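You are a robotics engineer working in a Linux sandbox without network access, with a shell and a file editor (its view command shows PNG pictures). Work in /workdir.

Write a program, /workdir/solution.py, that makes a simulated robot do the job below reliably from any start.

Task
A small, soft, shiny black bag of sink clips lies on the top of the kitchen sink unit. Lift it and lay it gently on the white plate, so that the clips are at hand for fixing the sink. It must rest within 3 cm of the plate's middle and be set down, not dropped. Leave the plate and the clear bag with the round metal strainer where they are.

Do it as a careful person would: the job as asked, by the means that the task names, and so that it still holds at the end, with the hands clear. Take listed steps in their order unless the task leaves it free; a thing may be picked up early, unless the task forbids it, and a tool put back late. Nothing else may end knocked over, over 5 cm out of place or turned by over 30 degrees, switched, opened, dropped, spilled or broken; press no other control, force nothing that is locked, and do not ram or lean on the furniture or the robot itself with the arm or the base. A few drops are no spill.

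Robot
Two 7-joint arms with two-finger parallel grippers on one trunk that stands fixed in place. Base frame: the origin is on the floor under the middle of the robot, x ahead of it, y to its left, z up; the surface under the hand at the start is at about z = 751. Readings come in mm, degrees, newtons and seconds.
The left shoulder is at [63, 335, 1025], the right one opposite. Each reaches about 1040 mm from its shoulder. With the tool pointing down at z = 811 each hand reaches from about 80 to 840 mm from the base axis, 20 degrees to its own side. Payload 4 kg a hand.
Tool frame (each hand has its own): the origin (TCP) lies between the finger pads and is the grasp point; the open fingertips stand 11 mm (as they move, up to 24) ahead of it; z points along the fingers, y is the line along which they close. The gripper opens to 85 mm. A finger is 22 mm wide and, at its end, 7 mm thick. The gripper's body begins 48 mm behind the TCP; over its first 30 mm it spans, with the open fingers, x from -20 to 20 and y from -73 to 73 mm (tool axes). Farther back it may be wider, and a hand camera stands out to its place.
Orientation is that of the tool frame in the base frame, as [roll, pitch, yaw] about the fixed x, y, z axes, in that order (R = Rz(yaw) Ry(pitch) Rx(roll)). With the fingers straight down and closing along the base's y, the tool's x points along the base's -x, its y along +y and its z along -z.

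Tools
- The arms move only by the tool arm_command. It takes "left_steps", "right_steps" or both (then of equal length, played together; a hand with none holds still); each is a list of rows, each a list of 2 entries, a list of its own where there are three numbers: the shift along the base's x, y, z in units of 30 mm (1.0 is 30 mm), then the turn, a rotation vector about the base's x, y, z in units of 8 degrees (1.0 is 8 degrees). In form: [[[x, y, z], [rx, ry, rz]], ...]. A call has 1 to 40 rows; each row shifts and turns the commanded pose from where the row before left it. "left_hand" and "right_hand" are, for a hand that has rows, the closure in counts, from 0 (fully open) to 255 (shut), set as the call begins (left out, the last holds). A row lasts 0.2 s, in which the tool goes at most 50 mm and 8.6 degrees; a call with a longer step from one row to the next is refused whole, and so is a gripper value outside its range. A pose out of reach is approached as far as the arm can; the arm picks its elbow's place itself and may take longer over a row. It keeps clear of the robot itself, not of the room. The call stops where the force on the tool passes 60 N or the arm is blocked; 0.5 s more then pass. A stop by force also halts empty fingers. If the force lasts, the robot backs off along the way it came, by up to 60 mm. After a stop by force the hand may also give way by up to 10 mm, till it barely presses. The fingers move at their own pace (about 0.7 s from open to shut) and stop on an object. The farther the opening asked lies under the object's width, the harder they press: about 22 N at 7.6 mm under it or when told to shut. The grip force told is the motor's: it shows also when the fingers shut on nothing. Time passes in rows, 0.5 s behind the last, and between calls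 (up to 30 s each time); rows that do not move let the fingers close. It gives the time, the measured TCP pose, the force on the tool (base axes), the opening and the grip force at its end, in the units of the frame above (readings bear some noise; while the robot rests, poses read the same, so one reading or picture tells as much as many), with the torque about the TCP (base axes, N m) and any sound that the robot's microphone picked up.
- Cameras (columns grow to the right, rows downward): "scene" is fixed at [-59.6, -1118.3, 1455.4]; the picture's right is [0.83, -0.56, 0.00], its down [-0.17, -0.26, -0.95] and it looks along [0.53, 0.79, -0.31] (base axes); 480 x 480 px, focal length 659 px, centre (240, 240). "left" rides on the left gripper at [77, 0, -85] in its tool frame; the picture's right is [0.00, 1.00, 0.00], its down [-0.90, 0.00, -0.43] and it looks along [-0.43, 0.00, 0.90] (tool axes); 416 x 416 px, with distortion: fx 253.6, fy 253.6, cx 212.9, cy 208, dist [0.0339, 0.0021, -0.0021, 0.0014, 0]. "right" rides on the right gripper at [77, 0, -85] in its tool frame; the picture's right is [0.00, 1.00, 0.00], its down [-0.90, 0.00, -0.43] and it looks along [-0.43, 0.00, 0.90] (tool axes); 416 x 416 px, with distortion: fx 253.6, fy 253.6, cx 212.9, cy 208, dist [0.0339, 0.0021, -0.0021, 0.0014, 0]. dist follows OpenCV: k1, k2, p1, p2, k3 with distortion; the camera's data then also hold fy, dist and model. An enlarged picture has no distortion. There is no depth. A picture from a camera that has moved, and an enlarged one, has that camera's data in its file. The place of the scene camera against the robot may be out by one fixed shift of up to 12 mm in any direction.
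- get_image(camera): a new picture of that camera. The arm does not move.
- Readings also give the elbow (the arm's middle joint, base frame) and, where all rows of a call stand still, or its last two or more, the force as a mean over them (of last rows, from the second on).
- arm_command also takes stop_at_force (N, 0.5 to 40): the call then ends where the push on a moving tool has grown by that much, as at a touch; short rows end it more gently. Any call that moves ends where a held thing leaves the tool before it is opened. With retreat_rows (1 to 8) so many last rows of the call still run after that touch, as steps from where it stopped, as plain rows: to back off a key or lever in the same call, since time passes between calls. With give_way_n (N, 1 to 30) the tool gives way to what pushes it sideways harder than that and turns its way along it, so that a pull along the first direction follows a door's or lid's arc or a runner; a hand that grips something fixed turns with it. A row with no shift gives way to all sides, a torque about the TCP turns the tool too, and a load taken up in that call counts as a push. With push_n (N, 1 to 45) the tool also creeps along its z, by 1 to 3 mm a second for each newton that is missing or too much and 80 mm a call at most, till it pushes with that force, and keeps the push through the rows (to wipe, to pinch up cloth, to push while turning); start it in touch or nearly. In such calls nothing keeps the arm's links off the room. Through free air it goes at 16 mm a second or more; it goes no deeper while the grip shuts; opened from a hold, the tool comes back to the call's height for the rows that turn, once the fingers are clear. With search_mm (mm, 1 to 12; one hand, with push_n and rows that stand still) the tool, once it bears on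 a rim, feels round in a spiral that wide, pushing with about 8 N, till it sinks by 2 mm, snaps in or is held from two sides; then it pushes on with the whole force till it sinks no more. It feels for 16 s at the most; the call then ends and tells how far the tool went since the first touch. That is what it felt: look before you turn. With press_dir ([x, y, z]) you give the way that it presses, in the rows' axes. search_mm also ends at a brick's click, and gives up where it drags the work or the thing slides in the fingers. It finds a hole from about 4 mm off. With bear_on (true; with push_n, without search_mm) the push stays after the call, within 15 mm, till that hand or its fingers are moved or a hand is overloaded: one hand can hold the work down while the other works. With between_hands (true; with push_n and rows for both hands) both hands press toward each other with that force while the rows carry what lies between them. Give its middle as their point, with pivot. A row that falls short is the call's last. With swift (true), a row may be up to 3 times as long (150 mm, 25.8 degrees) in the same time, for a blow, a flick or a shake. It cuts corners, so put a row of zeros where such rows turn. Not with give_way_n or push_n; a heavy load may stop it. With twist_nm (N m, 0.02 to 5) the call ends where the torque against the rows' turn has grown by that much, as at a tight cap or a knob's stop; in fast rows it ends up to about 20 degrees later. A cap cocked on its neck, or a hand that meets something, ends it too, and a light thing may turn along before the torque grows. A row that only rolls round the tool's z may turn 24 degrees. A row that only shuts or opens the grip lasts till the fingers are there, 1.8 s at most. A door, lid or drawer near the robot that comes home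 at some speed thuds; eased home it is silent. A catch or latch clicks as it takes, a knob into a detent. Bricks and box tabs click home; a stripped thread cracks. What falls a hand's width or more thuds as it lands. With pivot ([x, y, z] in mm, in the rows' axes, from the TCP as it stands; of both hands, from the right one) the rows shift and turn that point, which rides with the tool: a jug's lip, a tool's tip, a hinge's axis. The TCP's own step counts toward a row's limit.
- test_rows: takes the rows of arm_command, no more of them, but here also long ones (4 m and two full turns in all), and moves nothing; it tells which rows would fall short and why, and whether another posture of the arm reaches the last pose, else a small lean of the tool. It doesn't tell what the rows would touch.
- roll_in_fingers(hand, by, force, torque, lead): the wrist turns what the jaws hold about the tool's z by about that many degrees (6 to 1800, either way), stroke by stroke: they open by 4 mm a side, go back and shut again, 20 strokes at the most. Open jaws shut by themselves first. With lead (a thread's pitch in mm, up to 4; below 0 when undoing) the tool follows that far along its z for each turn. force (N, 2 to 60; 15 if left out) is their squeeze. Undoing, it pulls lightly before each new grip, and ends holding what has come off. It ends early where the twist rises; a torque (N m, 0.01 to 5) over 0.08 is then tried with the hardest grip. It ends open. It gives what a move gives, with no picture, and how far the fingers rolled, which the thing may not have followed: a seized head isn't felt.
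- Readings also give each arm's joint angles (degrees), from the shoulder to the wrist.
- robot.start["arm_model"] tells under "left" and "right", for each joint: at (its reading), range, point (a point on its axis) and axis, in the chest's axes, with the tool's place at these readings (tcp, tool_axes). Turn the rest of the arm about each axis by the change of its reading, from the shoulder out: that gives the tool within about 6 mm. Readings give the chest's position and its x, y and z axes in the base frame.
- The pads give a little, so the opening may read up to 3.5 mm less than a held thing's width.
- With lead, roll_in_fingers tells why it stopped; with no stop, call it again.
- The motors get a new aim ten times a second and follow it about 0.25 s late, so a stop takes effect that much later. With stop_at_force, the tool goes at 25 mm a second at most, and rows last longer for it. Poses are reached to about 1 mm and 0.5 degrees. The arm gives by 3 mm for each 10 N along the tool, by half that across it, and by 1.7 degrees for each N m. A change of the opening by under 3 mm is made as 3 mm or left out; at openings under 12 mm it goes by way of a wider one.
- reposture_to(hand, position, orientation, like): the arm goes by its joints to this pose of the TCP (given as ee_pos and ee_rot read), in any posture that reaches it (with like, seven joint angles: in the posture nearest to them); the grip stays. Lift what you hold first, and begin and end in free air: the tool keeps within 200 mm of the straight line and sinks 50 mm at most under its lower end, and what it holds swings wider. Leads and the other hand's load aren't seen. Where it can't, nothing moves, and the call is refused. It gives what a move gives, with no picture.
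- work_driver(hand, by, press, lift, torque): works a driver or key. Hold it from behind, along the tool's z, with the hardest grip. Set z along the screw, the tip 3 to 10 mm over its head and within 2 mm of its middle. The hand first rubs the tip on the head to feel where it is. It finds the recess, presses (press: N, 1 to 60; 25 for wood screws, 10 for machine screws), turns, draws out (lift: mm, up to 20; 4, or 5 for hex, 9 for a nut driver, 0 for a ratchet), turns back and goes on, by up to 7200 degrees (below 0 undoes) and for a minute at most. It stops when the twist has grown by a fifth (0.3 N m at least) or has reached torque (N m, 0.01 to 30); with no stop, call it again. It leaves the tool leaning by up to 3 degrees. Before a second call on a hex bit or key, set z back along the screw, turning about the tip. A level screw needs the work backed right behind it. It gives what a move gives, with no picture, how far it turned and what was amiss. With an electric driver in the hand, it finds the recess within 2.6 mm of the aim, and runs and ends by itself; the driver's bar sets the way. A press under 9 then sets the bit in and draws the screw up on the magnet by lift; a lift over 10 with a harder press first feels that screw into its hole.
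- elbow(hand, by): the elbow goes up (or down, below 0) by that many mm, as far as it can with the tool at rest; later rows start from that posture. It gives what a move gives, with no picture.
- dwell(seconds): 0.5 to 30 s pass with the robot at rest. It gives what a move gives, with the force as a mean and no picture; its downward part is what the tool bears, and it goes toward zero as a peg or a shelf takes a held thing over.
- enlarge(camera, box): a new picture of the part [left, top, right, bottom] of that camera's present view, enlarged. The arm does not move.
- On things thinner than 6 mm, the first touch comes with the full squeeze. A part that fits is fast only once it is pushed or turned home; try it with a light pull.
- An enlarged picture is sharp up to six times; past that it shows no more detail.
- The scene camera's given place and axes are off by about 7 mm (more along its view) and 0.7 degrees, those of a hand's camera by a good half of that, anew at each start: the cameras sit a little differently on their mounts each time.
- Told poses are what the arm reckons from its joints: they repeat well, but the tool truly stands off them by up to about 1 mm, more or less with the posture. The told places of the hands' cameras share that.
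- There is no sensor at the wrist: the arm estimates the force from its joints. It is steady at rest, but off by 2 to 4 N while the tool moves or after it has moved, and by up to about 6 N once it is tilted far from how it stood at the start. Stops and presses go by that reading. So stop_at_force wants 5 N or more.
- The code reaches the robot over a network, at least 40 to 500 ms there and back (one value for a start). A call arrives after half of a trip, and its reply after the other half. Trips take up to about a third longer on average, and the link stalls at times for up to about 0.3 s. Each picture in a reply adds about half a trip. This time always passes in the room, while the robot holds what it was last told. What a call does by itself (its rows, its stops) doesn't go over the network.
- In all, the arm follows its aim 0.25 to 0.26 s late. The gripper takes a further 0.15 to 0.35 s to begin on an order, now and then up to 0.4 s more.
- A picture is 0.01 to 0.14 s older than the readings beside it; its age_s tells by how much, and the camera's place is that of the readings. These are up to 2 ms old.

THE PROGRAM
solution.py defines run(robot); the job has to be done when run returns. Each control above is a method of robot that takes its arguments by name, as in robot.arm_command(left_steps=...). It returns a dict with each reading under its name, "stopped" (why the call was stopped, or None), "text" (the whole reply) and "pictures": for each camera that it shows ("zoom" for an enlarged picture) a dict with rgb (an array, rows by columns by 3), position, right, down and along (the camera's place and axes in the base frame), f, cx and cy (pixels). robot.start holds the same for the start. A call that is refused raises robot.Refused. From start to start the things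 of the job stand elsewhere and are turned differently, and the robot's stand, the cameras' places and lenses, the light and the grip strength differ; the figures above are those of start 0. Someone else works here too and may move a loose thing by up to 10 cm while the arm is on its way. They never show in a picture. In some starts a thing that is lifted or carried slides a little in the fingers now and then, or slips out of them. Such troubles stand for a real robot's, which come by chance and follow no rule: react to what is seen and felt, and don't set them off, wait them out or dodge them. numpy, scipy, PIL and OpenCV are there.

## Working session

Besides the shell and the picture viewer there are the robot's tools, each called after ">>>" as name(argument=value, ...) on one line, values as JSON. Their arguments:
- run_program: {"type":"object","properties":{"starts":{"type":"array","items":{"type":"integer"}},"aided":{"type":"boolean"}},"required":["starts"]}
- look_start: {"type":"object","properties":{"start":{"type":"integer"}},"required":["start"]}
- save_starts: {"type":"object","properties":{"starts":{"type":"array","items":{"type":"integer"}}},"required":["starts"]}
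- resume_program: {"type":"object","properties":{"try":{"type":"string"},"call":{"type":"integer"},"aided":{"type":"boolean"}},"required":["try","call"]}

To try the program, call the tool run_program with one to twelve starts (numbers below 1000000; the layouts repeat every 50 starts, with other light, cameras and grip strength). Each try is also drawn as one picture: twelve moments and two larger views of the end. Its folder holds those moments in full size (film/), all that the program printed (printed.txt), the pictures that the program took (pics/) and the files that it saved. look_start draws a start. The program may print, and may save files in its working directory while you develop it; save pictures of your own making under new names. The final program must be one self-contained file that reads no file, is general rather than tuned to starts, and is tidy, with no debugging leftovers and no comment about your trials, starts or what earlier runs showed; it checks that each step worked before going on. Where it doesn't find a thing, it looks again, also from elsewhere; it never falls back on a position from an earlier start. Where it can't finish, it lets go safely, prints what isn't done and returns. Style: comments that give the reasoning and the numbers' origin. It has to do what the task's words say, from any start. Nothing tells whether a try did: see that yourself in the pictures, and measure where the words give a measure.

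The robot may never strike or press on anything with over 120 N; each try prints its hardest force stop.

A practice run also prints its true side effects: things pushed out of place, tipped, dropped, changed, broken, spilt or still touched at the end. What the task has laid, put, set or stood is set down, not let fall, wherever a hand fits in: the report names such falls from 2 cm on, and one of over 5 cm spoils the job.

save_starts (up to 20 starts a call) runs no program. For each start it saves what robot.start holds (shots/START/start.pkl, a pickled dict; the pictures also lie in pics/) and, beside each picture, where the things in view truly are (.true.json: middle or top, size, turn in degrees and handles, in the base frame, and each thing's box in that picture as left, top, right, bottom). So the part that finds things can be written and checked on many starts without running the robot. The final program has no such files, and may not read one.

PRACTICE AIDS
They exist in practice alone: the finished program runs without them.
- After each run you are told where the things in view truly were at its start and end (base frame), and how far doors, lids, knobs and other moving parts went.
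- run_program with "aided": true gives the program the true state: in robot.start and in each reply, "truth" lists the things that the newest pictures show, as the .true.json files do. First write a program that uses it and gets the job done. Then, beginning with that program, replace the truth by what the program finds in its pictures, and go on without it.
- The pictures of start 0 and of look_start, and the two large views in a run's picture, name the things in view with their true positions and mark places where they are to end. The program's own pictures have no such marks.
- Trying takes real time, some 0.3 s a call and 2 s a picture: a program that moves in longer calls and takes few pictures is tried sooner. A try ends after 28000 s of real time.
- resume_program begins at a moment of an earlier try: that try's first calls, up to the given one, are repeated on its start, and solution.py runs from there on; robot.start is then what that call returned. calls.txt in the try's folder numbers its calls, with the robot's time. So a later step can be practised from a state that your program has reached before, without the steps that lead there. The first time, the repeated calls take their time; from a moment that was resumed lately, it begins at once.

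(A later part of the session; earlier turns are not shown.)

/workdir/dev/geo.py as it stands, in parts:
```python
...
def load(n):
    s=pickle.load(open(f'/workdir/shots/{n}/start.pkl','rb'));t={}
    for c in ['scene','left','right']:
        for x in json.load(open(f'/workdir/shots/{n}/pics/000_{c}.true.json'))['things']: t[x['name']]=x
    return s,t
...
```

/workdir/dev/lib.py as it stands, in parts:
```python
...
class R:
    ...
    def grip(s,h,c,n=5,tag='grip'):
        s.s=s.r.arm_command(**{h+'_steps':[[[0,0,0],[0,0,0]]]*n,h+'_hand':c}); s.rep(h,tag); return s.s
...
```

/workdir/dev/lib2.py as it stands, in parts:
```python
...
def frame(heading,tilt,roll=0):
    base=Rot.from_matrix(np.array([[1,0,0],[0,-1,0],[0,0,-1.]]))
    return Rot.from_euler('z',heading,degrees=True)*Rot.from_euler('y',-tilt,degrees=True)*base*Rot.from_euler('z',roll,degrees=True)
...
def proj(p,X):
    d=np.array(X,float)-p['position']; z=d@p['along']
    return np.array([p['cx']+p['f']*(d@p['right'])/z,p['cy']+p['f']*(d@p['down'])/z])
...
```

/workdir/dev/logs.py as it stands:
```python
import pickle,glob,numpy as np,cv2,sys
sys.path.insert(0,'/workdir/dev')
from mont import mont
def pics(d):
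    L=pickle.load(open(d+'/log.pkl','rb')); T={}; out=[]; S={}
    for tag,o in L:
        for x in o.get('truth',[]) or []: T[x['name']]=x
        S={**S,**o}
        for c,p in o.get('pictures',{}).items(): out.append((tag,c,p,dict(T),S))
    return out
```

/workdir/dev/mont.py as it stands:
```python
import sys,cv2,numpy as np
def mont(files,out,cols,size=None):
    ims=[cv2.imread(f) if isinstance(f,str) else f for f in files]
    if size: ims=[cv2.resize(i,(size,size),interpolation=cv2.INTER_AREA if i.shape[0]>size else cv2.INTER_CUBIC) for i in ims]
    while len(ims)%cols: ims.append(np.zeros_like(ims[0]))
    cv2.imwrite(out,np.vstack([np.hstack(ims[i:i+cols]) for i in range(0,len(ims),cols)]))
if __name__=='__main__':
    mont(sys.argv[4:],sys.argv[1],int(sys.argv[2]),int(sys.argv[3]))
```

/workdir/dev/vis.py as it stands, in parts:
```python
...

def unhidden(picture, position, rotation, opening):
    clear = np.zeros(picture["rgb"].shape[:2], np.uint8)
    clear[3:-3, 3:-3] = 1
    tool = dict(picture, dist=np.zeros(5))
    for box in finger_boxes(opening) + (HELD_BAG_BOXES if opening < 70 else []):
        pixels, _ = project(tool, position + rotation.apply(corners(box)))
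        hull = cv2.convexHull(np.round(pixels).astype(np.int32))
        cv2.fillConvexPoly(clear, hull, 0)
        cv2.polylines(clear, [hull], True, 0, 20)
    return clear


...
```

View /workdir/dev/m1.png

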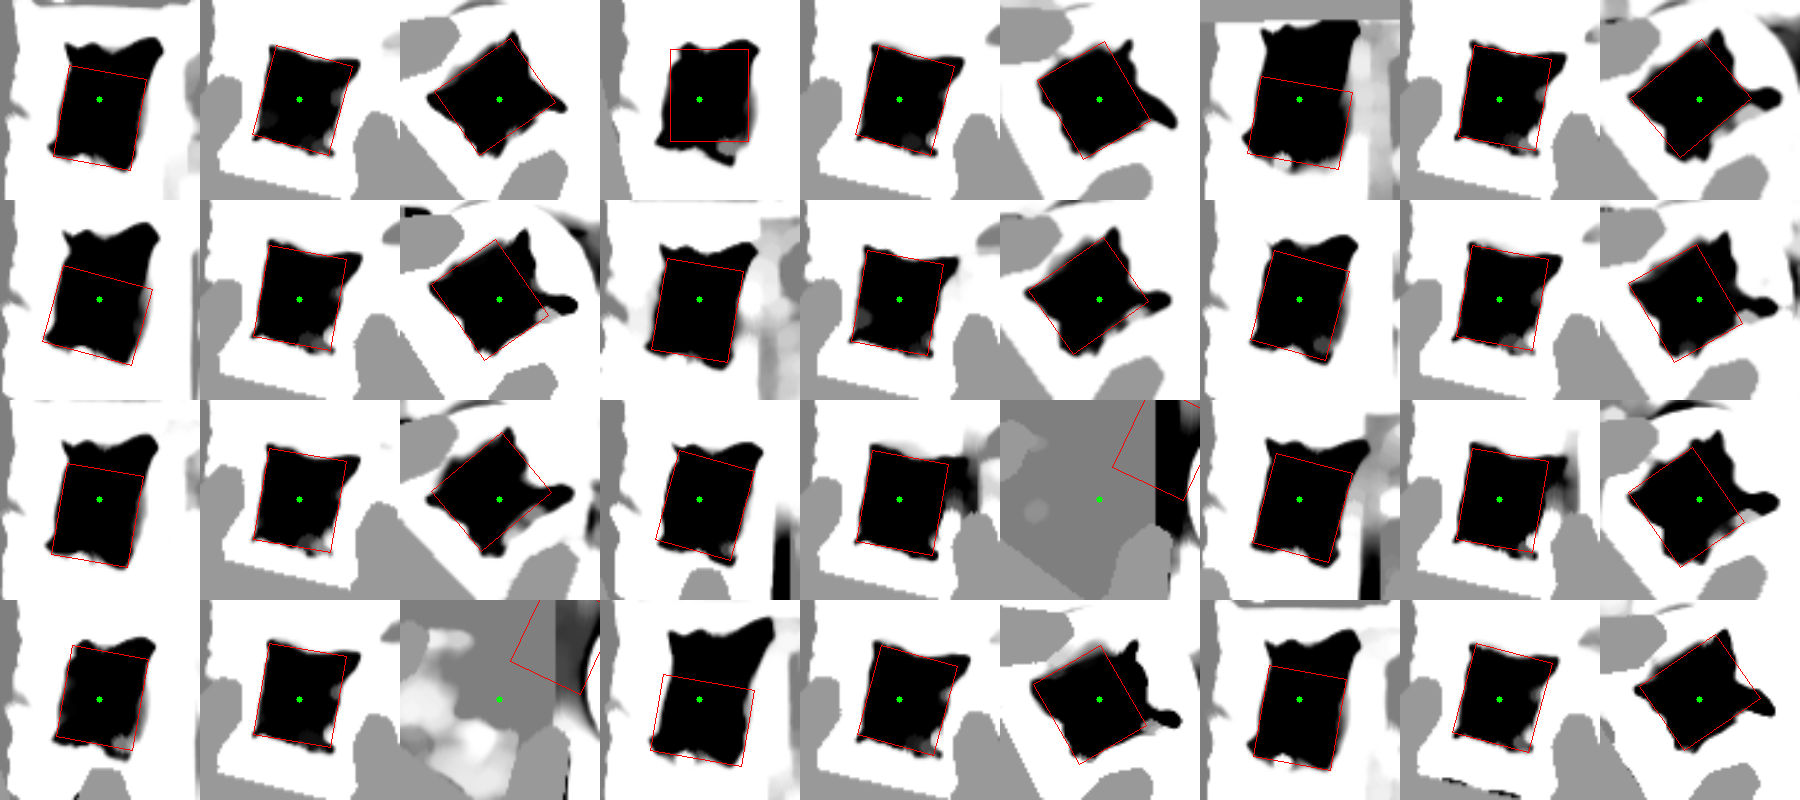

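```bash
cd /workdir; cat > dev/sol.py <<'E'
"""Lay the black bag of sink clips on the white plate.

The hand cameras find the basin (which places the walls and the cabinet), the plate and the bag.
The left hand takes the bag with a light grip, carries it low, lowers it till it touches the plate,
and then measures where it lies.  Whatever went wrong on the way leads to a new look and a new grip.

Units are mm, degrees and newtons, in the robot's base frame.
"""
import itertools
from collections import namedtuple

import cv2
import numpy as np
from scipy.spatial.transform import Rotation

# The sink unit, as measured.  The robot may stand anywhere square before it, so heights are
# absolute, while x and y count from the middle of the basin, which is found in the pictures.
WORKTOP_Z = 917.0
BASIN_FLOOR_Z = 751.0
BASIN_HALF = 222.0
BASIN_CORNER = 35.0
STEEL_RIM_HALF = (240.0, 256.0)
BACK_WALL_X = 294.0
LEFT_WALL_Y = 488.0
CABINET_FRONT_X = -41.0
CABINET_UNDERSIDE_Z = 1385.0
PLAIN_X = (-270.0, 240.0)  # the worktop inside the crumpled black film that runs round its edge
PLAIN_Y = (-470.0, 405.0)

# The things, as measured.
PLATE_RADIUS = 99.0
PLATE_RIM_Z = WORKTOP_Z + 20
PLATE_FLOOR_Z = WORKTOP_Z + 5
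BAG_HALF = (46.0, 39.0, 30.0)  # length, width, height: only the width fits the 85 mm jaws freely

# The left arm.  Upper arm and forearm add up to 735 mm; 20 mm less keeps the elbow bent.
SHOULDER = np.array([63.0, 335.0, 1025.0])
WRIST_BEHIND_TCP = 310.0
WRIST_REACH = 715.0
LEAN = 35  # a hand that leans at least this much keeps its wrist well below the cabinet

# Boxes (x, y and z ranges in the tool frame) round the open hand, for keeping it off the furniture.
HAND_BOXES = [((-11, 11), (-50, 50), (-48, 11)),  # fingers
              ((-20, 20), (-73, 73), (-78, -48)),  # knuckles
              ((-70, 95), (-35, 35), (-120, -78)),  # camera, and the box opposite it
              ((-45, 95), (-45, 45), (-190, -150)),  # flange with its sensor housing
              ((-45, 45), (-45, 45), (-345, -270))]  # wrist
HELD_BAG_BOXES = [((-30, 30), (-18, 18), (-50, 25)), ((25, 36), (-36, 36), (20, 35))]

# A held bag reaches 45 mm below the TCP: at this height it clears the plate's rim by 30 mm.
CARRY_Z = 1012.0
LOOK_HEIGHT = 95.0  # from this far above the bag's middle the camera sees all of it between the fingers

# Closures for gaps of 38, 27 and 15 mm.  The first pinches the bag with about 10 N; empty jaws read 0.
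CLOSURES = (140, 175, 210)
HOLDING_FORCE = 4.0

# The task allows 30 mm; 8 mm of it are kept for the error of measuring.
ALLOWED_OFFSET = 22.0
ATTEMPTS = 5

Bag = namedtuple("Bag", "position yaw fit")


class Slipped(Exception):
    """The fingers missed or lost the bag."""


class Blocked(Exception):
    """An arm did not get where it was sent."""


class Unfinished(Exception):
    """The job can't be done."""


# ---------------------------------------------------------------- geometry

def corners(box):
    return np.array(list(itertools.product(*box)), float)


def orientation(heading, lean, roll=0):
    """Fingers down, leaning by `lean` towards `heading`; with no roll the camera is on the far side."""
    return Rotation.from_euler("ZYXZ"[:3], [heading, -lean, 180], degrees=True) * Rotation.from_euler("z", roll, degrees=True)


def bearing(position):
    """The direction from the left shoulder to a place."""
    x, y = np.asarray(position[:2]) - SHOULDER[:2]
    return np.degrees(np.arctan2(y, x))


def in_reach(position, rotation):
    wrist = position - rotation.apply([0, 0, WRIST_BEHIND_TCP])
    return np.linalg.norm(wrist - SHOULDER) <= WRIST_REACH


def lean_for(position):
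    """The least lean with which the left hand reaches a place: leaning brings the wrist nearer."""
    for lean in range(LEAN, 66):
        if in_reach(position, orientation(bearing(position), lean)):
            return lean
    raise Unfinished(f"{np.round(position)} is out of the left arm's reach")


def clearance(basin, position, rotation):
    """The least distance from the hand to the walls, the cabinet and the sink unit."""
    x, y, z = (position - [*basin, 0] + rotation.apply(np.vstack([corners(box) for box in HAND_BOXES]))).T
    in_basin = np.minimum(BASIN_HALF - np.maximum(abs(x), abs(y)), z - BASIN_FLOOR_Z)
    return np.min([BACK_WALL_X - x, LEFT_WALL_Y - y, np.maximum(z - WORKTOP_Z, in_basin),
                   np.maximum(CABINET_FRONT_X - x, CABINET_UNDERSIDE_Z - z)])


def grasp_orientation(basin, bag, wanted_lean):
    """The best orientation in which the hand can go straight down to the bag and up again."""
    def cost(choice):
        heading, lean = choice
        skew = abs((heading - bag.yaw + 90) % 180 - 90)
        # Across the bag is best; along it is as good as 25 degrees askew, since the seams give.
        return min(skew, 25 + 90 - skew) + 0.5 * abs(lean - wanted_lean) + 0.2 * abs(heading - straight)

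    # Within 40 degrees of the arm's own direction the wrist stays clear of its joint limits.
    straight = 5 * round(bearing(bag.position) / 5)
    top = max(CARRY_Z, bag.position[2] + LOOK_HEIGHT)
    way = [np.array([*bag.position[:2], z]) for z in np.linspace(bag.position[2], top, 6)]
    for heading, lean in sorted(itertools.product(range(straight - 40, straight + 41, 5), range(0, 51)), key=cost):
        rotation = orientation(heading, lean)
        if all(in_reach(point, rotation) and clearance(basin, point, rotation) >= 8 for point in way):
            return rotation
    raise Unfinished("the bag lies where the hand doesn't fit")


# ---------------------------------------------------------------- vision

def project(picture, points):
    """The pixels of points in the base frame, and which of the points are before the lens."""
    offset = points - picture["position"]
    depth = offset @ picture["along"]
    x, y = (offset @ picture[axis] / np.maximum(depth, 1.0) for axis in ("right", "down"))
    k1, k2, p1, p2, k3 = picture.get("dist", np.zeros(5))
    r2 = x * x + y * y
    radial = 1 + r2 * (k1 + r2 * (k2 + r2 * k3))
    u = x * radial + 2 * p1 * x * y + p2 * (r2 + 2 * x * x)
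    v = y * radial + p1 * (r2 + 2 * y * y) + 2 * p2 * x * y
    pixels = np.stack([picture["cx"] + picture["f"] * u, picture["cy"] + picture.get("fy", picture["f"]) * v], axis=-1)
    return pixels - 0.5, (depth > 1) & (r2 < 2)  # r2 is 1.4 in the picture's corners


def unhidden(picture, position, rotation, opening):
    """The mask of pixels not covered by the camera's own fingers, or by the bag that they hold."""
    inner = opening / 2
    boxes = [((-25, 25), (-35, 35), (-78, -55))] + (HELD_BAG_BOXES if opening < 70 else [])
    for side in (-1, 1):
        boxes += [((-11, 11), (inner * side, (inner + 7) * side), (-28, 11)),
                  ((-13, 13), ((inner - 5) * side, (inner + 20) * side), (-70, -28)),
                  ((-8, 8), (inner * side, 70 * side), (-78, -45))]
    mask = np.zeros(picture["rgb"].shape[:2], np.uint8)
    mask[3:-3, 3:-3] = 1
    pinhole = dict(picture, dist=np.zeros(5))  # the lens model doesn't hold outside the picture
    for box in boxes:
        pixels, _ = project(pinhole, position + rotation.apply(corners(box)))
        hull = cv2.convexHull(np.round(pixels).astype(np.int32))
        cv2.fillConvexPoly(mask, hull, 0)
        cv2.polylines(mask, [hull], True, 0, 20)  # 10 pixels of margin for the camera's mounting error
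    return mask


class TopView:
    """A picture redrawn as seen from straight above, true to scale for things at the height z."""

    def __init__(self, picture, z, centre, half, step=2.5):
        self.eye, self.z, self.step = picture["position"], z, step
        self.xy = np.stack(np.meshgrid(*[np.arange(c - h, c + h, step) for c, h in zip(centre, half)],
                                       indexing="ij"), axis=-1)
        pixels, ahead = project(picture, np.insert(self.xy, 2, z, axis=-1))
        pixels = np.where(ahead[..., None], pixels, -1).astype(np.float32)
        self.rgb = cv2.remap(picture["rgb"].astype(np.float32), pixels, None, cv2.INTER_LINEAR,
                             borderMode=cv2.BORDER_REPLICATE)
        self.valid = cv2.remap(picture["unhidden"], pixels, None, cv2.INTER_NEAREST) > 0

    def seen_at(self, z):
        """Where the line of sight through each cell meets the height z."""
        return self.eye[:2] + (self.xy - self.eye[:2]) * (self.eye[2] - z) / (self.eye[2] - self.z)

    def disc(self, radius):
        return cv2.getStructuringElement(cv2.MORPH_ELLIPSE, (2 * round(radius / self.step) + 1,) * 2)


def outline(half_x, half_y, corner, spacing):
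    """Rows of (x, y, normal's x, normal's y) along a rectangle with rounded corners."""
    flat_x, flat_y = half_x - corner, half_y - corner
    quarter = [(half_x, y, 1, 0) for y in np.arange(spacing / 2, flat_y, spacing)]
    quarter += [(x, half_y, 0, 1) for x in np.arange(spacing / 2, flat_x, spacing)]
    quarter += [(flat_x + corner * np.cos(a), flat_y + corner * np.sin(a), np.cos(a), np.sin(a))
                for a in np.arange(spacing / 2, corner * np.pi / 2, spacing) / max(corner, 1)]
    return np.vstack([np.multiply(quarter, (sx, sy, sx, sy)) for sx in (-1, 1) for sy in (-1, 1)])


def fit_outline(views, points):
    """The best place for an outline, its score, and the share of its visible part that has an edge.

    A point votes where an edge runs its way, however faint, so the light's strength and colour
    don't matter.  Clutter earns up to 0.4 a point by chance; the score is what lies above that.
    """
    votes = seen = 0
    for view in views:
        logs = cv2.GaussianBlur(np.log(view.rgb + 15), (0, 0), 2.0 / view.step)
        gx, gy = np.gradient(logs, view.step, axis=(0, 1))
        xx, xy, yy = (cv2.GaussianBlur(np.mean(product, axis=2), (0, 0), 1.5 / view.step)
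                      for product in (gx * gx, gx * gy, gy * gy))
        total = xx + yy + 0.002 ** 2  # a slope under 0.2 % a mm is the camera's grain
        valid = view.valid.astype(np.float32)
        for x, y, nx, ny in points:
            # The sixth power halves the vote of an edge that is 20 degrees off.
            edge = ((nx * nx * xx + 2 * nx * ny * xy + ny * ny * yy) / total).astype(np.float32) ** 6
            shift = np.float32([[1, 0, -y / view.step], [0, 1, -x / view.step]])
            votes = votes + cv2.warpAffine(edge * valid, shift, valid.shape[::-1])
            seen = seen + cv2.warpAffine(valid, shift, valid.shape[::-1])
    score = (votes - 0.4 * seen) / len(points)
    best = np.unravel_index(np.argmax(score), score.shape)
    return views[0].xy[best], score[best], votes[best] / max(seen[best], 1)


def see_basin(pictures):
    """The middle of the basin, by its opening and its steel rim together, or None."""
    views = [TopView(picture, WORKTOP_Z, (570, 30), (450, 450), step=3.0) for picture in pictures]
    points = np.vstack([outline(BASIN_HALF, BASIN_HALF, BASIN_CORNER, 16), outline(*STEEL_RIM_HALF, 0, 16)])
    middle, score, share = fit_outline(views, points)
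    return middle if score > 0.2 and share > 0.6 else None


def see_plate(picture, near, within, least_score):
    """The middle of the plate, by its rim, or None."""
    view = TopView(picture, PLATE_RIM_Z, near, np.add(within, PLATE_RADIUS), step=2.0)
    # An error of 5 mm in the camera's height changes the apparent radius by up to 3 mm.
    middle, score, share = max((fit_outline([view], outline(radius, radius, radius, 8))
                                for radius in PLATE_RADIUS + np.array([-3, 0, 3])), key=lambda fit: fit[1])
    return middle if score > least_score and share > 0.65 else None


def bag_filter(yaw, step):
    """Gives the mean over the bag's footprint, less the mean over a 20 mm band round it."""
    half = round(76 / step)
    x, y = np.mgrid[-half:half + 1, -half:half + 1] * step
    c, s = np.cos(np.radians(yaw)), np.sin(np.radians(yaw))
    outside = np.maximum(abs(c * x + s * y) - BAG_HALF[0], abs(c * y - s * x) - BAG_HALF[1])
    body, band = np.clip(0.5 - outside / 8, 0, 1), np.clip(1 - abs(outside - 10) / 12, 0, 1)
    return (body / body.sum() - band / band.sum()).astype(np.float32)


def fit_bag(view, plain, allowed):
    """The best dark patch of the bag's size whose middle is in `allowed`, or None.

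    Darkness counts in full only before a `plain` background; elsewhere it may as well be the black
    film or a wall.  So the bag fits with 0.5 to 0.9, and the film with 0.35 at the most.
    """
    plain = plain & view.valid
    if plain.sum() * view.step ** 2 < 12000:  # under twice the bag's area: no background to judge by
        return None
    shade = cv2.GaussianBlur(np.log(view.rgb[..., 1] + 10), (0, 0), 1.0)
    shade = cv2.morphologyEx(shade, cv2.MORPH_OPEN, view.disc(8))  # wipes out glints and print
    # In log units shadows lie about 0.3 below the background, and the bag 0.9 or more.
    dark = np.clip((np.percentile(shade[plain], 65) - shade - 0.35) / 0.4, 0, 1)
    dark = np.where(plain, dark, np.where(view.valid, np.minimum(dark, 0.5), 0.4)).astype(np.float32)
    yaws = range(-90, 90, 5)
    fits = np.array([cv2.filter2D(dark, -1, bag_filter(yaw, view.step)) * allowed for yaw in yaws])
    turn, *cell = np.unravel_index(np.argmax(fits), fits.shape)
    # The bag is soft and no true rectangle, so its middle is that of the patch less its thin corners.
    body = cv2.morphologyEx(dark, cv2.MORPH_OPEN, view.disc(15)) > 0.6
    body &= np.linalg.norm(view.xy - view.xy[tuple(cell)], axis=-1) < 80
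    if fits.max() < 0.42 or not body.any():
        return None
    return Bag(np.append(view.xy[body].mean(axis=0), view.z), yaws[turn], fits.max())


def see_bag(picture, basin, plate):
    """The bag on the worktop or the plate, else on the basin's floor, or None."""
    def off_basin(xy):
        return abs(xy - basin).max(axis=-1) - BASIN_HALF

    view = TopView(picture, WORKTOP_Z + BAG_HALF[2], basin, (380, 600))
    behind = view.seen_at(WORKTOP_Z)
    x, y = np.moveaxis(behind - basin, -1, 0)
    plain = (off_basin(behind) > 3) & (PLAIN_X[0] < x) & (x < PLAIN_X[1]) & (PLAIN_Y[0] < y) & (y < PLAIN_Y[1])
    plain |= np.linalg.norm(behind - plate, axis=-1) < PLATE_RADIUS
    on_top = fit_bag(view, plain, off_basin(view.xy) > -20)

    view = TopView(picture, BASIN_FLOOR_Z + BAG_HALF[2], basin, (300, 300))
    plain = (off_basin(view.seen_at(BASIN_FLOOR_Z)) < -12) & (off_basin(view.seen_at(WORKTOP_Z)) < -7)
    in_basin = fit_bag(view, plain, off_basin(view.xy) < -20)
    return max(filter(None, (on_top, in_basin)), key=lambda bag: bag.fit, default=None)


# ---------------------------------------------------------------- the arms

class Arm:
    """One arm with its hand, its camera and its latest readings."""

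    def __init__(self, robot, side):
        self.robot, self.side = robot, side
        self.closure = 0
        self.read(robot.start)

    def read(self, reply):
        self.position = np.array(reply[f"{self.side}_ee_pos"])
        self.rotation = Rotation.from_euler("xyz", reply[f"{self.side}_ee_rot"], degrees=True)
        self.opening = reply[f"{self.side}_gripper_width"]
        self.grip_force = reply[f"{self.side}_grip_force"]

    def look(self, reply=None):
        picture = (reply or self.robot.get_image(camera=self.side))["pictures"][self.side]
        return dict(picture, unhidden=unhidden(picture, self.position, self.rotation, self.opening))

    def try_move(self, position, rotation=None, step=40.0, least_rows=1, **options):
        """Go straight to a pose at `step` mm a row (0.2 s).  Gives the reason of a stop, or None."""
        shift = position - self.position
        turn = np.zeros(3) if rotation is None else (rotation * self.rotation.inv()).as_rotvec(degrees=True)
        count = int(np.clip(np.ceil(max(np.linalg.norm(shift) / step, np.linalg.norm(turn) / 8)), least_rows, 40))
        rows = [[(shift / count / 30).tolist(), (turn / count / 8).tolist()]] * count
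        reply = self.robot.arm_command(**{f"{self.side}_steps": rows, f"{self.side}_hand": self.closure}, **options)
        self.read(reply)
        return reply["stopped"]

    def move(self, position, rotation=None, step=40.0):
        self.check_arrival(position, self.try_move(position, rotation, step))

    def reposture(self, position, rotation, joints):
        reply = self.robot.reposture_to(hand=self.side, position=list(position), like=joints,
                                        orientation=rotation.as_euler("xyz", degrees=True).tolist())
        self.read(reply)
        self.check_arrival(position, reply["stopped"])

    def check_arrival(self, position, stop):
        # A pose out of reach gives no stop, so the place is checked too; it is normally met to 1 mm.
        if stop or np.linalg.norm(position - self.position) > 8:
            raise Blocked(f"the {self.side} hand didn't get to {np.round(position)}: {stop or 'out of reach'}")

    def at_height(self, z):
        return np.array([*self.position[:2], z])

    def set_fingers(self, closure, rise=0.0):
        """Five rows give the fingers the second that they need."""
        self.closure = closure
        self.try_move(self.position + [0, 0, rise], least_rows=5)

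    def holds(self):
        """Whether the bag is in the fingers.  Where it has slid to a thinner part, they follow it."""
        for closure in CLOSURES:
            if 0 < self.closure < closure and self.grip_force < HOLDING_FORCE:
                self.set_fingers(closure)
        return self.closure > 0 and self.grip_force >= HOLDING_FORCE


# ---------------------------------------------------------------- the job

class Job:
    def __init__(self, robot):
        self.robot = robot
        self.left, self.right = Arm(robot, "left"), Arm(robot, "right")
        self.basin = self.plate = self.grasp = None

    def do(self):
        self.find_basin()
        self.find_plate()
        self.take_working_posture()
        for _ in range(ATTEMPTS):
            try:
                self.pick_up(self.hover_over_bag())
                self.carry_to_plate()
                self.set_down(PLATE_FLOOR_Z)
                offset = self.measure_offset()
                if offset <= ALLOWED_OFFSET:
                    return offset
                print(f"The bag lies {offset:.0f} mm from the plate's middle; taking it again.")
            except Slipped as trouble:
                print(f"{trouble}; looking for it again.")
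                self.let_go()
            except Blocked as trouble:
                print(f"{trouble}; beginning again.")
                self.let_go()
                self.take_working_posture()
        raise Unfinished(f"the bag is not in the plate's middle after {ATTEMPTS} attempts")

    def find_basin(self):
        arms = (self.left, self.right)
        self.basin = see_basin([arm.look(self.robot.start) for arm in arms])
        for shift in ([-50, 50, 0], [0, -100, 0]):
            if self.basin is None:
                for arm in arms:
                    arm.move(arm.position + shift)
                self.basin = see_basin([arm.look() for arm in arms])
        if self.basin is None:
            raise Unfinished("the sink was not found")

    def find_plate(self):
        """Find the plate with the right camera, then park that hand out of the left one's way."""
        for x, y, z, lean in ((300, -340, 1180, 15), (350, -420, 1130, 25), (300, -240, 1200, 0)):
            self.right.move(np.array([x, self.basin[1] + y, z]), orientation(0, lean, roll=180))
            self.plate = see_plate(self.right.look(), self.basin + [0, -300], (300, 250), least_score=0.16)
            if self.plate is not None:
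                self.right.move(np.array([270, -550, 1190]), orientation(0, 0, roll=180))
                return
        raise Unfinished("the plate was not found")

    def take_working_posture(self):
        """Turn the left hand camera-up, so that it can lean, with the elbow away from the side wall.

        The turn begins low and near the body, where the arm has room before the cabinet.
        """
        self.left.move(np.array([330, 180, 1110]))
        self.left.reposture([520, 260, 1070], orientation(0, 45), joints=[110, 19, 116, 124, -46, 24, 36])

    def travel(self, position, rotation):
        """Move the empty left hand; it goes sideways only above everything on the worktop."""
        if self.left.position[2] < CARRY_Z - 5:
            self.left.move(self.left.at_height(CARRY_Z))
        self.left.move(np.array([*position[:2], max(position[2], CARRY_Z)]), rotation)
        if position[2] < CARRY_Z:
            self.left.move(position, step=25)

    def search_bag(self):
        """Look from where the hand is, then from over each part of the sink unit, the nearest first."""
        places = [np.array([*(self.basin + xy), 1050.0])
                  for xy in ((110, 290), (-90, 290), (60, 70), (-90, 0), (60, -110), (-130, -330), (70, -330))]
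        while True:
            picture = self.left.look()
            bag = see_bag(picture, self.basin, self.plate)
            if bag:
                return bag, picture
            if not places:
                raise Unfinished("the bag was not found")
            places.sort(key=lambda place: -np.linalg.norm(place - self.left.position))
            place = places.pop()
            self.travel(place, orientation(bearing(place), lean_for(place)))

    def hover_over_bag(self):
        """Bring the hand over the bag till it is seen right below, where its place is good to 8 mm."""
        for _ in range(5):
            bag, _ = self.search_bag()
            above = bag.position + [0, 0, LOOK_HEIGHT]
            if np.linalg.norm(above - self.left.position) < 30:
                return bag
            self.travel(above, self.orientation_for(bag))
        raise Unfinished("the bag was never seen twice in the same place")

    def orientation_for(self, bag):
        # Taken with the lean that the plate calls for, the bag arrives there level.
        return grasp_orientation(self.basin, bag, lean_for(np.append(self.plate, CARRY_Z)))

    def pick_up(self, bag):
        left = self.left
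        self.grasp = bag.position - [0, 0, 2], self.orientation_for(bag)
        position, rotation = self.grasp
        left.move(position + [0, 0, 55], rotation, step=20)  # the fingertips are just above the bag
        # The jaws brush the bag's sides as they pass; 15 N means that a finger has landed on something.
        left.try_move(position, step=5, stop_at_force=15)
        if left.position[2] > position[2] + 15:
            raise Slipped("The fingers didn't get round the bag")
        left.set_fingers(CLOSURES[0], rise=7)  # the fingertips reach 13 mm farther as they shut
        self.carry(left.at_height(CARRY_Z), step=10)

    def carry(self, position, rotation=None, step=25.0):
        """Move with the bag, at 125 mm/s at the most, checking the grip before and after."""
        for _ in range(3):
            if not self.left.holds():
                raise Slipped("The bag is not in the fingers")
            stop = self.left.try_move(position, rotation, step)
            if not stop and self.left.holds():
                break
        self.left.check_arrival(position, stop)

    def carry_to_plate(self):
        """End with the bag over the plate's middle as it is seen now: it may have been moved."""
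        # The held bag hides what is under it; 140 mm short of the plate the whole rim is in view.
        for short in (140, 210, 70, 140):
            target = np.append(self.plate, CARRY_Z)
            heading = np.radians(bearing(target))
            rotation = orientation(bearing(target), lean_for(target))
            self.carry(target - short * np.array([np.cos(heading), np.sin(heading), 0]), rotation)
            plate = see_plate(self.left.look(), self.plate, (150, 150), least_score=0.13)
            if plate is None:
                continue
            self.plate = plate
            target = np.append(plate, CARRY_Z)
            self.carry(target, orientation(bearing(target), lean_for(target)))
            # From here only a third of the rim shows: enough to tell that the plate is still there.
            plate = see_plate(self.left.look(), self.plate, (40, 40), least_score=0.05)
            if plate is not None and np.linalg.norm(plate - self.plate) < 15:
                return
        raise Unfinished("the plate was not found again")

    def set_down(self, surface_z):
        """Lower the bag till the surface bears it, open the fingers and rise."""
        left = self.left
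        touch_z = surface_z + 45
        # 5 N is the least force that the arm can tell from its own error.  That error may end the
        # move early, so a stop well above the surface is tried again with a firmer touch.
        for force in (5, 8, 12):
            left.try_move(left.at_height(touch_z - 15), step=4, stop_at_force=force)
            if left.position[2] < touch_z + 10:
                break
        held = left.holds()
        left.set_fingers(0, rise=-4)
        left.move(left.at_height(surface_z + BAG_HALF[2] + LOOK_HEIGHT), step=10)
        if not held:
            raise Slipped("The bag slid out before it was set down")

    def measure_offset(self):
        """The bag's distance from the plate's middle.  One picture gives both, so its errors cancel."""
        for shift in ([0, 0, 0], [-30, 30, 20]):
            if any(shift):
                self.left.move(self.left.position + shift)
            picture = self.left.look()
            plate = see_plate(picture, self.plate, (130, 130), least_score=0.13)
            bag = see_bag(picture, self.basin, self.plate)
            if plate is not None and bag:
                self.plate = plate
                return np.linalg.norm(bag.position[:2] - plate)
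        raise Slipped("The bag and the plate are not seen together")

    def let_go(self):
        """Put a bag that is still held back where it came from; leave the hand open and raised."""
        left = self.left
        if left.holds():
            position, rotation = self.grasp
            left.try_move(left.at_height(CARRY_Z), step=10)
            left.try_move(np.array([*position[:2], CARRY_Z]), rotation, step=25)
            left.try_move(position, step=6, stop_at_force=8)
        if left.closure:
            left.set_fingers(0)
        if left.position[2] < CARRY_Z + 30:
            left.try_move(left.at_height(CARRY_Z + 30), step=15)

    def draw_back(self):
        """Take the hand 100 mm back towards the shoulder and a little up, clear of everything."""
        back = (SHOULDER - self.left.position) * [1, 1, 0]
        self.left.try_move(self.left.position + 100 * back / np.linalg.norm(back) + [0, 0, 30])


def run(robot):
    job = Job(robot)
    try:
        offset = job.do()
    except (Unfinished, Blocked, robot.Refused) as trouble:
        job.let_go()
        print(f"Not done: the bag is not laid on the plate, because {trouble}.")
    else:
        job.draw_back()
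        print(f"Done: the bag lies {offset:.0f} mm from the plate's middle.")
E
sed -i 's/"ZYXZ"\[:3\]/"ZYX"/' dev/sol.py
cat > dev/wrap.py <<'E'


# ---- development wrapper: logs every call
import pickle as _pk
_run = run
class _Log:
    def __init__(s, r):
        s.r = r; s.start = r.start; s.Refused = r.Refused; s.log = [('start', {}, r.start)]
    def __getattr__(s, n):
        def call(**k):
            o = getattr(s.r, n)(**k); s.log.append((n, k, o)); return o
        return call
def run(robot):
    L = _Log(robot)
    try: _run(L)
    finally: _pk.dump(L.log, open('log.pkl', 'wb'))
E
cat > dev/t6.py <<'E'
import sys; sys.path.insert(0,'/workdir/dev')
from logs import *; import sol, time
from sol import *
from lib2 import frame
print((orientation(20,35,180)*frame(20,35,180).inv()).magnitude())
def prep(p,c,o):
    R=Rotation.from_euler('xyz',o[c+'_ee_rot'],degrees=True); return dict(p,unhidden=unhidden(p,np.array(o[c+'_ee_pos']),R,o[c+'_gripper_width']))
res={}
for d in sorted(glob.glob('runs/00[456]_*')):
    P=pics(d); B0=np.array(P[0][3]['sink clip pack']['centre'][:2])-[674,297]+[561,-18]
    B=see_basin([prep(p,c,o) for tag,c,p,T,o in P if tag=='start' and c!='scene']); res.setdefault(('basin',),[]).append([*(B-B0)])
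    for tag,c,p,T,o in P:
        if c!='left' or o['left_gripper_width']<80 or tag not in('survey','hover','up','basin'): continue
        p=prep(p,c,o); b=np.array(T['sink clip pack']['centre']); pl=np.array(T['side plate']['centre'][:2])
        r=see_bag(p,B,pl)
        if r is None: res.setdefault((d[5:8],tag,'none'),[]).append(b-[*B0,0]); continue
        e=r.position-b; res.setdefault((d[5:8],tag,'T' if np.linalg.norm(e)<45 else 'F'),[]).append([np.linalg.norm(e[:2]),*e,r.fit,r.yaw])
        if tag=='up' and d[7]!='6':
            q=see_plate(p,pl,(130,130),.13)
            if q is not None: res.setdefault((d[5:8],'rel'),[]).append([*(r.position[:2]-q-b[:2]+pl)])
np.set_printoptions(suppress=True,precision=2,linewidth=200)
for k,v in sorted(res.items()): v=np.array(v); print(k,len(v),'min',v.min(0),'max',v.max(0))
E
time python3 dev/t6.py
```

```text
1.3369755905155495e-16
('004', 'hover', 'T') 12 min [  1.62  -3.07  -4.63   0.     0.77 -15.  ] max [  8.3    7.39   2.76   0.     0.87 -10.  ]
('004', 'rel') 12 min [-2.28  5.08] max [ 6.21 10.79]
('004', 'survey', 'T') 12 min [  3.76 -14.94  -9.71   0.     0.66 -15.  ] max [15.61  3.84  0.41  0.    0.72 80.  ]
('004', 'up', 'T') 12 min [  3.04  -3.28   2.91  -3.     0.67 -75.  ] max [13.21  7.21 13.15 -1.    0.8  35.  ]
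('005', 'hover', 'T') 12 min [  2.13  -4.03  -8.22   0.     0.77 -15.  ] max [  8.7    5.43   1.84   0.     0.86 -10.  ]
('005', 'rel') 12 min [-0.97  0.  ] max [ 6.48 11.25]
('005', 'survey', 'T') 12 min [  1.27  -9.56  -9.8    0.     0.67 -15.  ] max [13.48  5.03  1.25  0.    0.76 80.  ]
('005', 'up', 'T') 12 min [  3.12  -2.96  -1.    -2.     0.59 -65.  ] max [16.16  9.48 13.09  4.    0.78 70.  ]
('006', 'basin', 'T') 8 min [  2.87  -6.33  -7.73   2.     0.53 -60.  ] max [30.52 13.85 27.2   3.    0.81 60.  ]
('006', 'basin', 'none') 22 min [ -80. -142.  778.] max [ 67. 315. 946.]
('006', 'hover', 'T') 29 min [  1.39  -5.79  -9.44  -1.     0.46 -85.  ] max [18.13 16.17  6.45  3.    0.82 80.  ]
('006', 'hover', 'none') 1 min [142. 415. 953.] max [142. 415. 953.]
('006', 'survey', 'T') 29 min [  1.56 -23.82 -26.62  -1.     0.48 -80.  ] max [28.48 14.13  7.85  3.    0.83 80.  ]
('006', 'survey', 'none') 1 min [142. 415. 953.] max [142. 415. 953.]
('006', 'up', 'T') 25 min [  3.78  -4.01 -15.03  -1.     0.5  -40.  ] max [31.27 31.06  9.03  3.    0.83 85.  ]
('006', 'up', 'none') 5 min [ 48. 273. 944.] max [142. 415. 953.]
('basin',) 30 min [-9. -6.] max [6. 8.]
real	1m12.672s
user	1m12.215s
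sys	0m0.720s
```

```bash
cd /workdir; cat dev/sol.py dev/wrap.py > solution.py; python3 -c "import solution"; python3 - <<'E'
import pickle,json,glob,numpy as np
for i in range(20):
    T=json.load(open(sorted(glob.glob(f'shots/{i}/**/*scene*.true.json',recursive=True))[0]))
    T={x['name']:x for x in (T if isinstance(T,list) else T.get('things',T))}
    print(i,[ (k,v.get('centre')) for k,v in T.items() if k in('sink clip pack','side plate')])
E
```

```text
0 [('sink clip pack', [674.0, 297.0, 947.0]), ('side plate', [594.0, -336.0, 927.0])]
1 [('sink clip pack', [674.0, 347.0, 947.0]), ('side plate', [409.0, -300.0, 927.0])]
2 [('sink clip pack', [624.0, 297.0, 947.0]), ('side plate', [464.0, -355.0, 927.0])]
3 [('sink clip pack', [724.0, 347.0, 947.0]), ('side plate', [443.0, -272.0, 927.0])]
4 [('sink clip pack', [674.0, 347.0, 947.0]), ('side plate', [464.0, -300.0, 927.0])]
5 [('sink clip pack', [674.0, 347.0, 947.0]), ('side plate', [665.0, -315.0, 927.0])]
6 [('sink clip pack', [624.0, 297.0, 947.0]), ('side plate', [542.0, -335.0, 927.0])]
7 [('sink clip pack', [724.0, 347.0, 947.0]), ('side plate', [488.0, -311.0, 927.0])]
8 [('sink clip pack', [624.0, 347.0, 947.0]), ('side plate', [474.0, -317.0, 927.0])]
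9 [('sink clip pack', [724.0, 347.0, 947.0]), ('side plate', [493.0, -303.0, 927.0])]
10 [('sink clip pack', [624.0, 397.0, 947.0]), ('side plate', [354.0, -221.0, 927.0])]
11 [('sink clip pack', [624.0, 347.0, 947.0]), ('side plate', [328.0, -288.0, 927.0])]
12 [('sink clip pack', [674.0, 347.0, 947.0]), ('side plate', [626.0, -298.0, 927.0])]
13 [('sink clip pack', [624.0, 347.0, 947.0]), ('side plate', [515.0, -303.0, 927.0])]
14 [('sink clip pack', [624.0, 297.0, 947.0]), ('side plate', [579.0, -328.0, 927.0])]
15 [('sink clip pack', [674.0, 347.0, 947.0]), ('side plate', [466.0, -287.0, 927.0])]
16 [('sink clip pack', [624.0, 397.0, 947.0]), ('side plate', [630.0, -270.0, 927.0])]
17 [('sink clip pack', [674.0, 297.0, 947.0]), ('side plate', [415.0, -337.0, 927.0])]
18 [('sink clip pack', [774.0, 347.0, 947.0]), ('side plate', [561.0, -301.0, 927.0])]
19 [('sink clip pack', [724.0, 297.0, 947.0]), ('side plate', [404.0, -341.0, 927.0])]
```

>>> run_program(starts=[200,205,210,216,218,212])

```text
start 200: the program ran to its end; ended at 48 s after 21 calls; force stops 0; side effects: none; picture: runs/007_start200/film.png
truly, at the start (base frame, mm): sink clip pack middle [674.0, 297.0, 947.0]; side plate middle [594.0, -336.0, 927.0], turned -128.0 degrees; strainer kit bag middle [420.0, 320.0, 935.0]; bagged sink strainer middle [420.0, 320.0, 928.0], turned -90.0 degrees
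truly, at the end (base frame, mm): sink clip pack middle [598.0, -343.0, 949.0]; side plate middle [594.0, -336.0, 927.0], turned -128.0 degrees
Done: the bag lies 10 mm from the plate's middle.

start 205: the program ran to its end; ended at 48 s after 21 calls; force stops 0; side effects: none; picture: runs/007_start205/film.png
truly, at the start (base frame, mm): sink clip pack middle [674.0, 347.0, 947.0]; side plate middle [665.0, -315.0, 927.0], turned 65.0 degrees; strainer kit bag middle [420.0, 370.0, 935.0]; bagged sink strainer middle [420.0, 370.0, 928.0], turned -90.0 degrees
truly, at the end (base frame, mm): sink clip pack middle [665.0, -319.0, 949.0]; side plate middle [665.0, -315.0, 927.0], turned 65.0 degrees
Done: the bag lies 3 mm from the plate's middle.

start 210: the program ran to its end; ended at 50 s after 21 calls; force stops 0; side effects: none; picture: runs/007_start210/film.png
truly, at the start (base frame, mm): sink clip pack middle [624.0, 397.0, 947.0]; side plate middle [354.0, -221.0, 927.0], turned 8.0 degrees; strainer kit bag middle [370.0, 420.0, 935.0]; bagged sink strainer middle [370.0, 420.0, 928.0], turned -90.0 degrees
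truly, at the end (base frame, mm): sink clip pack middle [352.0, -223.0, 949.0]; side plate middle [354.0, -221.0, 927.0], turned 8.0 degrees
Done: the bag lies 4 mm from the plate's middle.

start 216: the program ran to its end; ended at 45 s after 21 calls; force stops 0; side effects: none; picture: runs/007_start216/film.png
truly, at the start (base frame, mm): sink clip pack middle [624.0, 397.0, 947.0]; side plate middle [630.0, -270.0, 927.0], turned 175.0 degrees; strainer kit bag middle [370.0, 420.0, 935.0]; bagged sink strainer middle [370.0, 420.0, 928.0], turned -90.0 degrees
truly, at the end (base frame, mm): sink clip pack middle [628.0, -268.0, 949.0]; side plate middle [630.0, -270.0, 927.0], turned 175.0 degrees
Done: the bag lies 7 mm from the plate's middle.

start 218: the program ran to its end; ended at 48 s after 21 calls; force stops 0; side effects: none; picture: runs/007_start218/film.png
truly, at the start (base frame, mm): sink clip pack middle [774.0, 347.0, 947.0]; side plate middle [561.0, -301.0, 927.0], turned 112.0 degrees; strainer kit bag middle [520.0, 370.0, 935.0]; bagged sink strainer middle [520.0, 370.0, 928.0], turned -90.0 degrees
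truly, at the end (base frame, mm): sink clip pack middle [563.0, -300.0, 949.0]; side plate middle [561.0, -301.0, 927.0], turned 112.0 degrees
Done: the bag lies 11 mm from the plate's middle.

start 212: the program ran to its end; ended at 50 s after 25 calls; force stops 0; side effects: none; picture: runs/007_start212/film.png
truly, at the start (base frame, mm): sink clip pack middle [674.0, 347.0, 947.0]; side plate middle [626.0, -298.0, 927.0], turned 132.0 degrees; strainer kit bag middle [420.0, 370.0, 935.0]; bagged sink strainer middle [420.0, 370.0, 928.0], turned -90.0 degrees
truly, at the end (base frame, mm): sink clip pack middle [628.0, -298.0, 948.0]; side plate middle [626.0, -298.0, 927.0], turned 132.0 degrees
Done: the bag lies 9 mm from the plate's middle.
```

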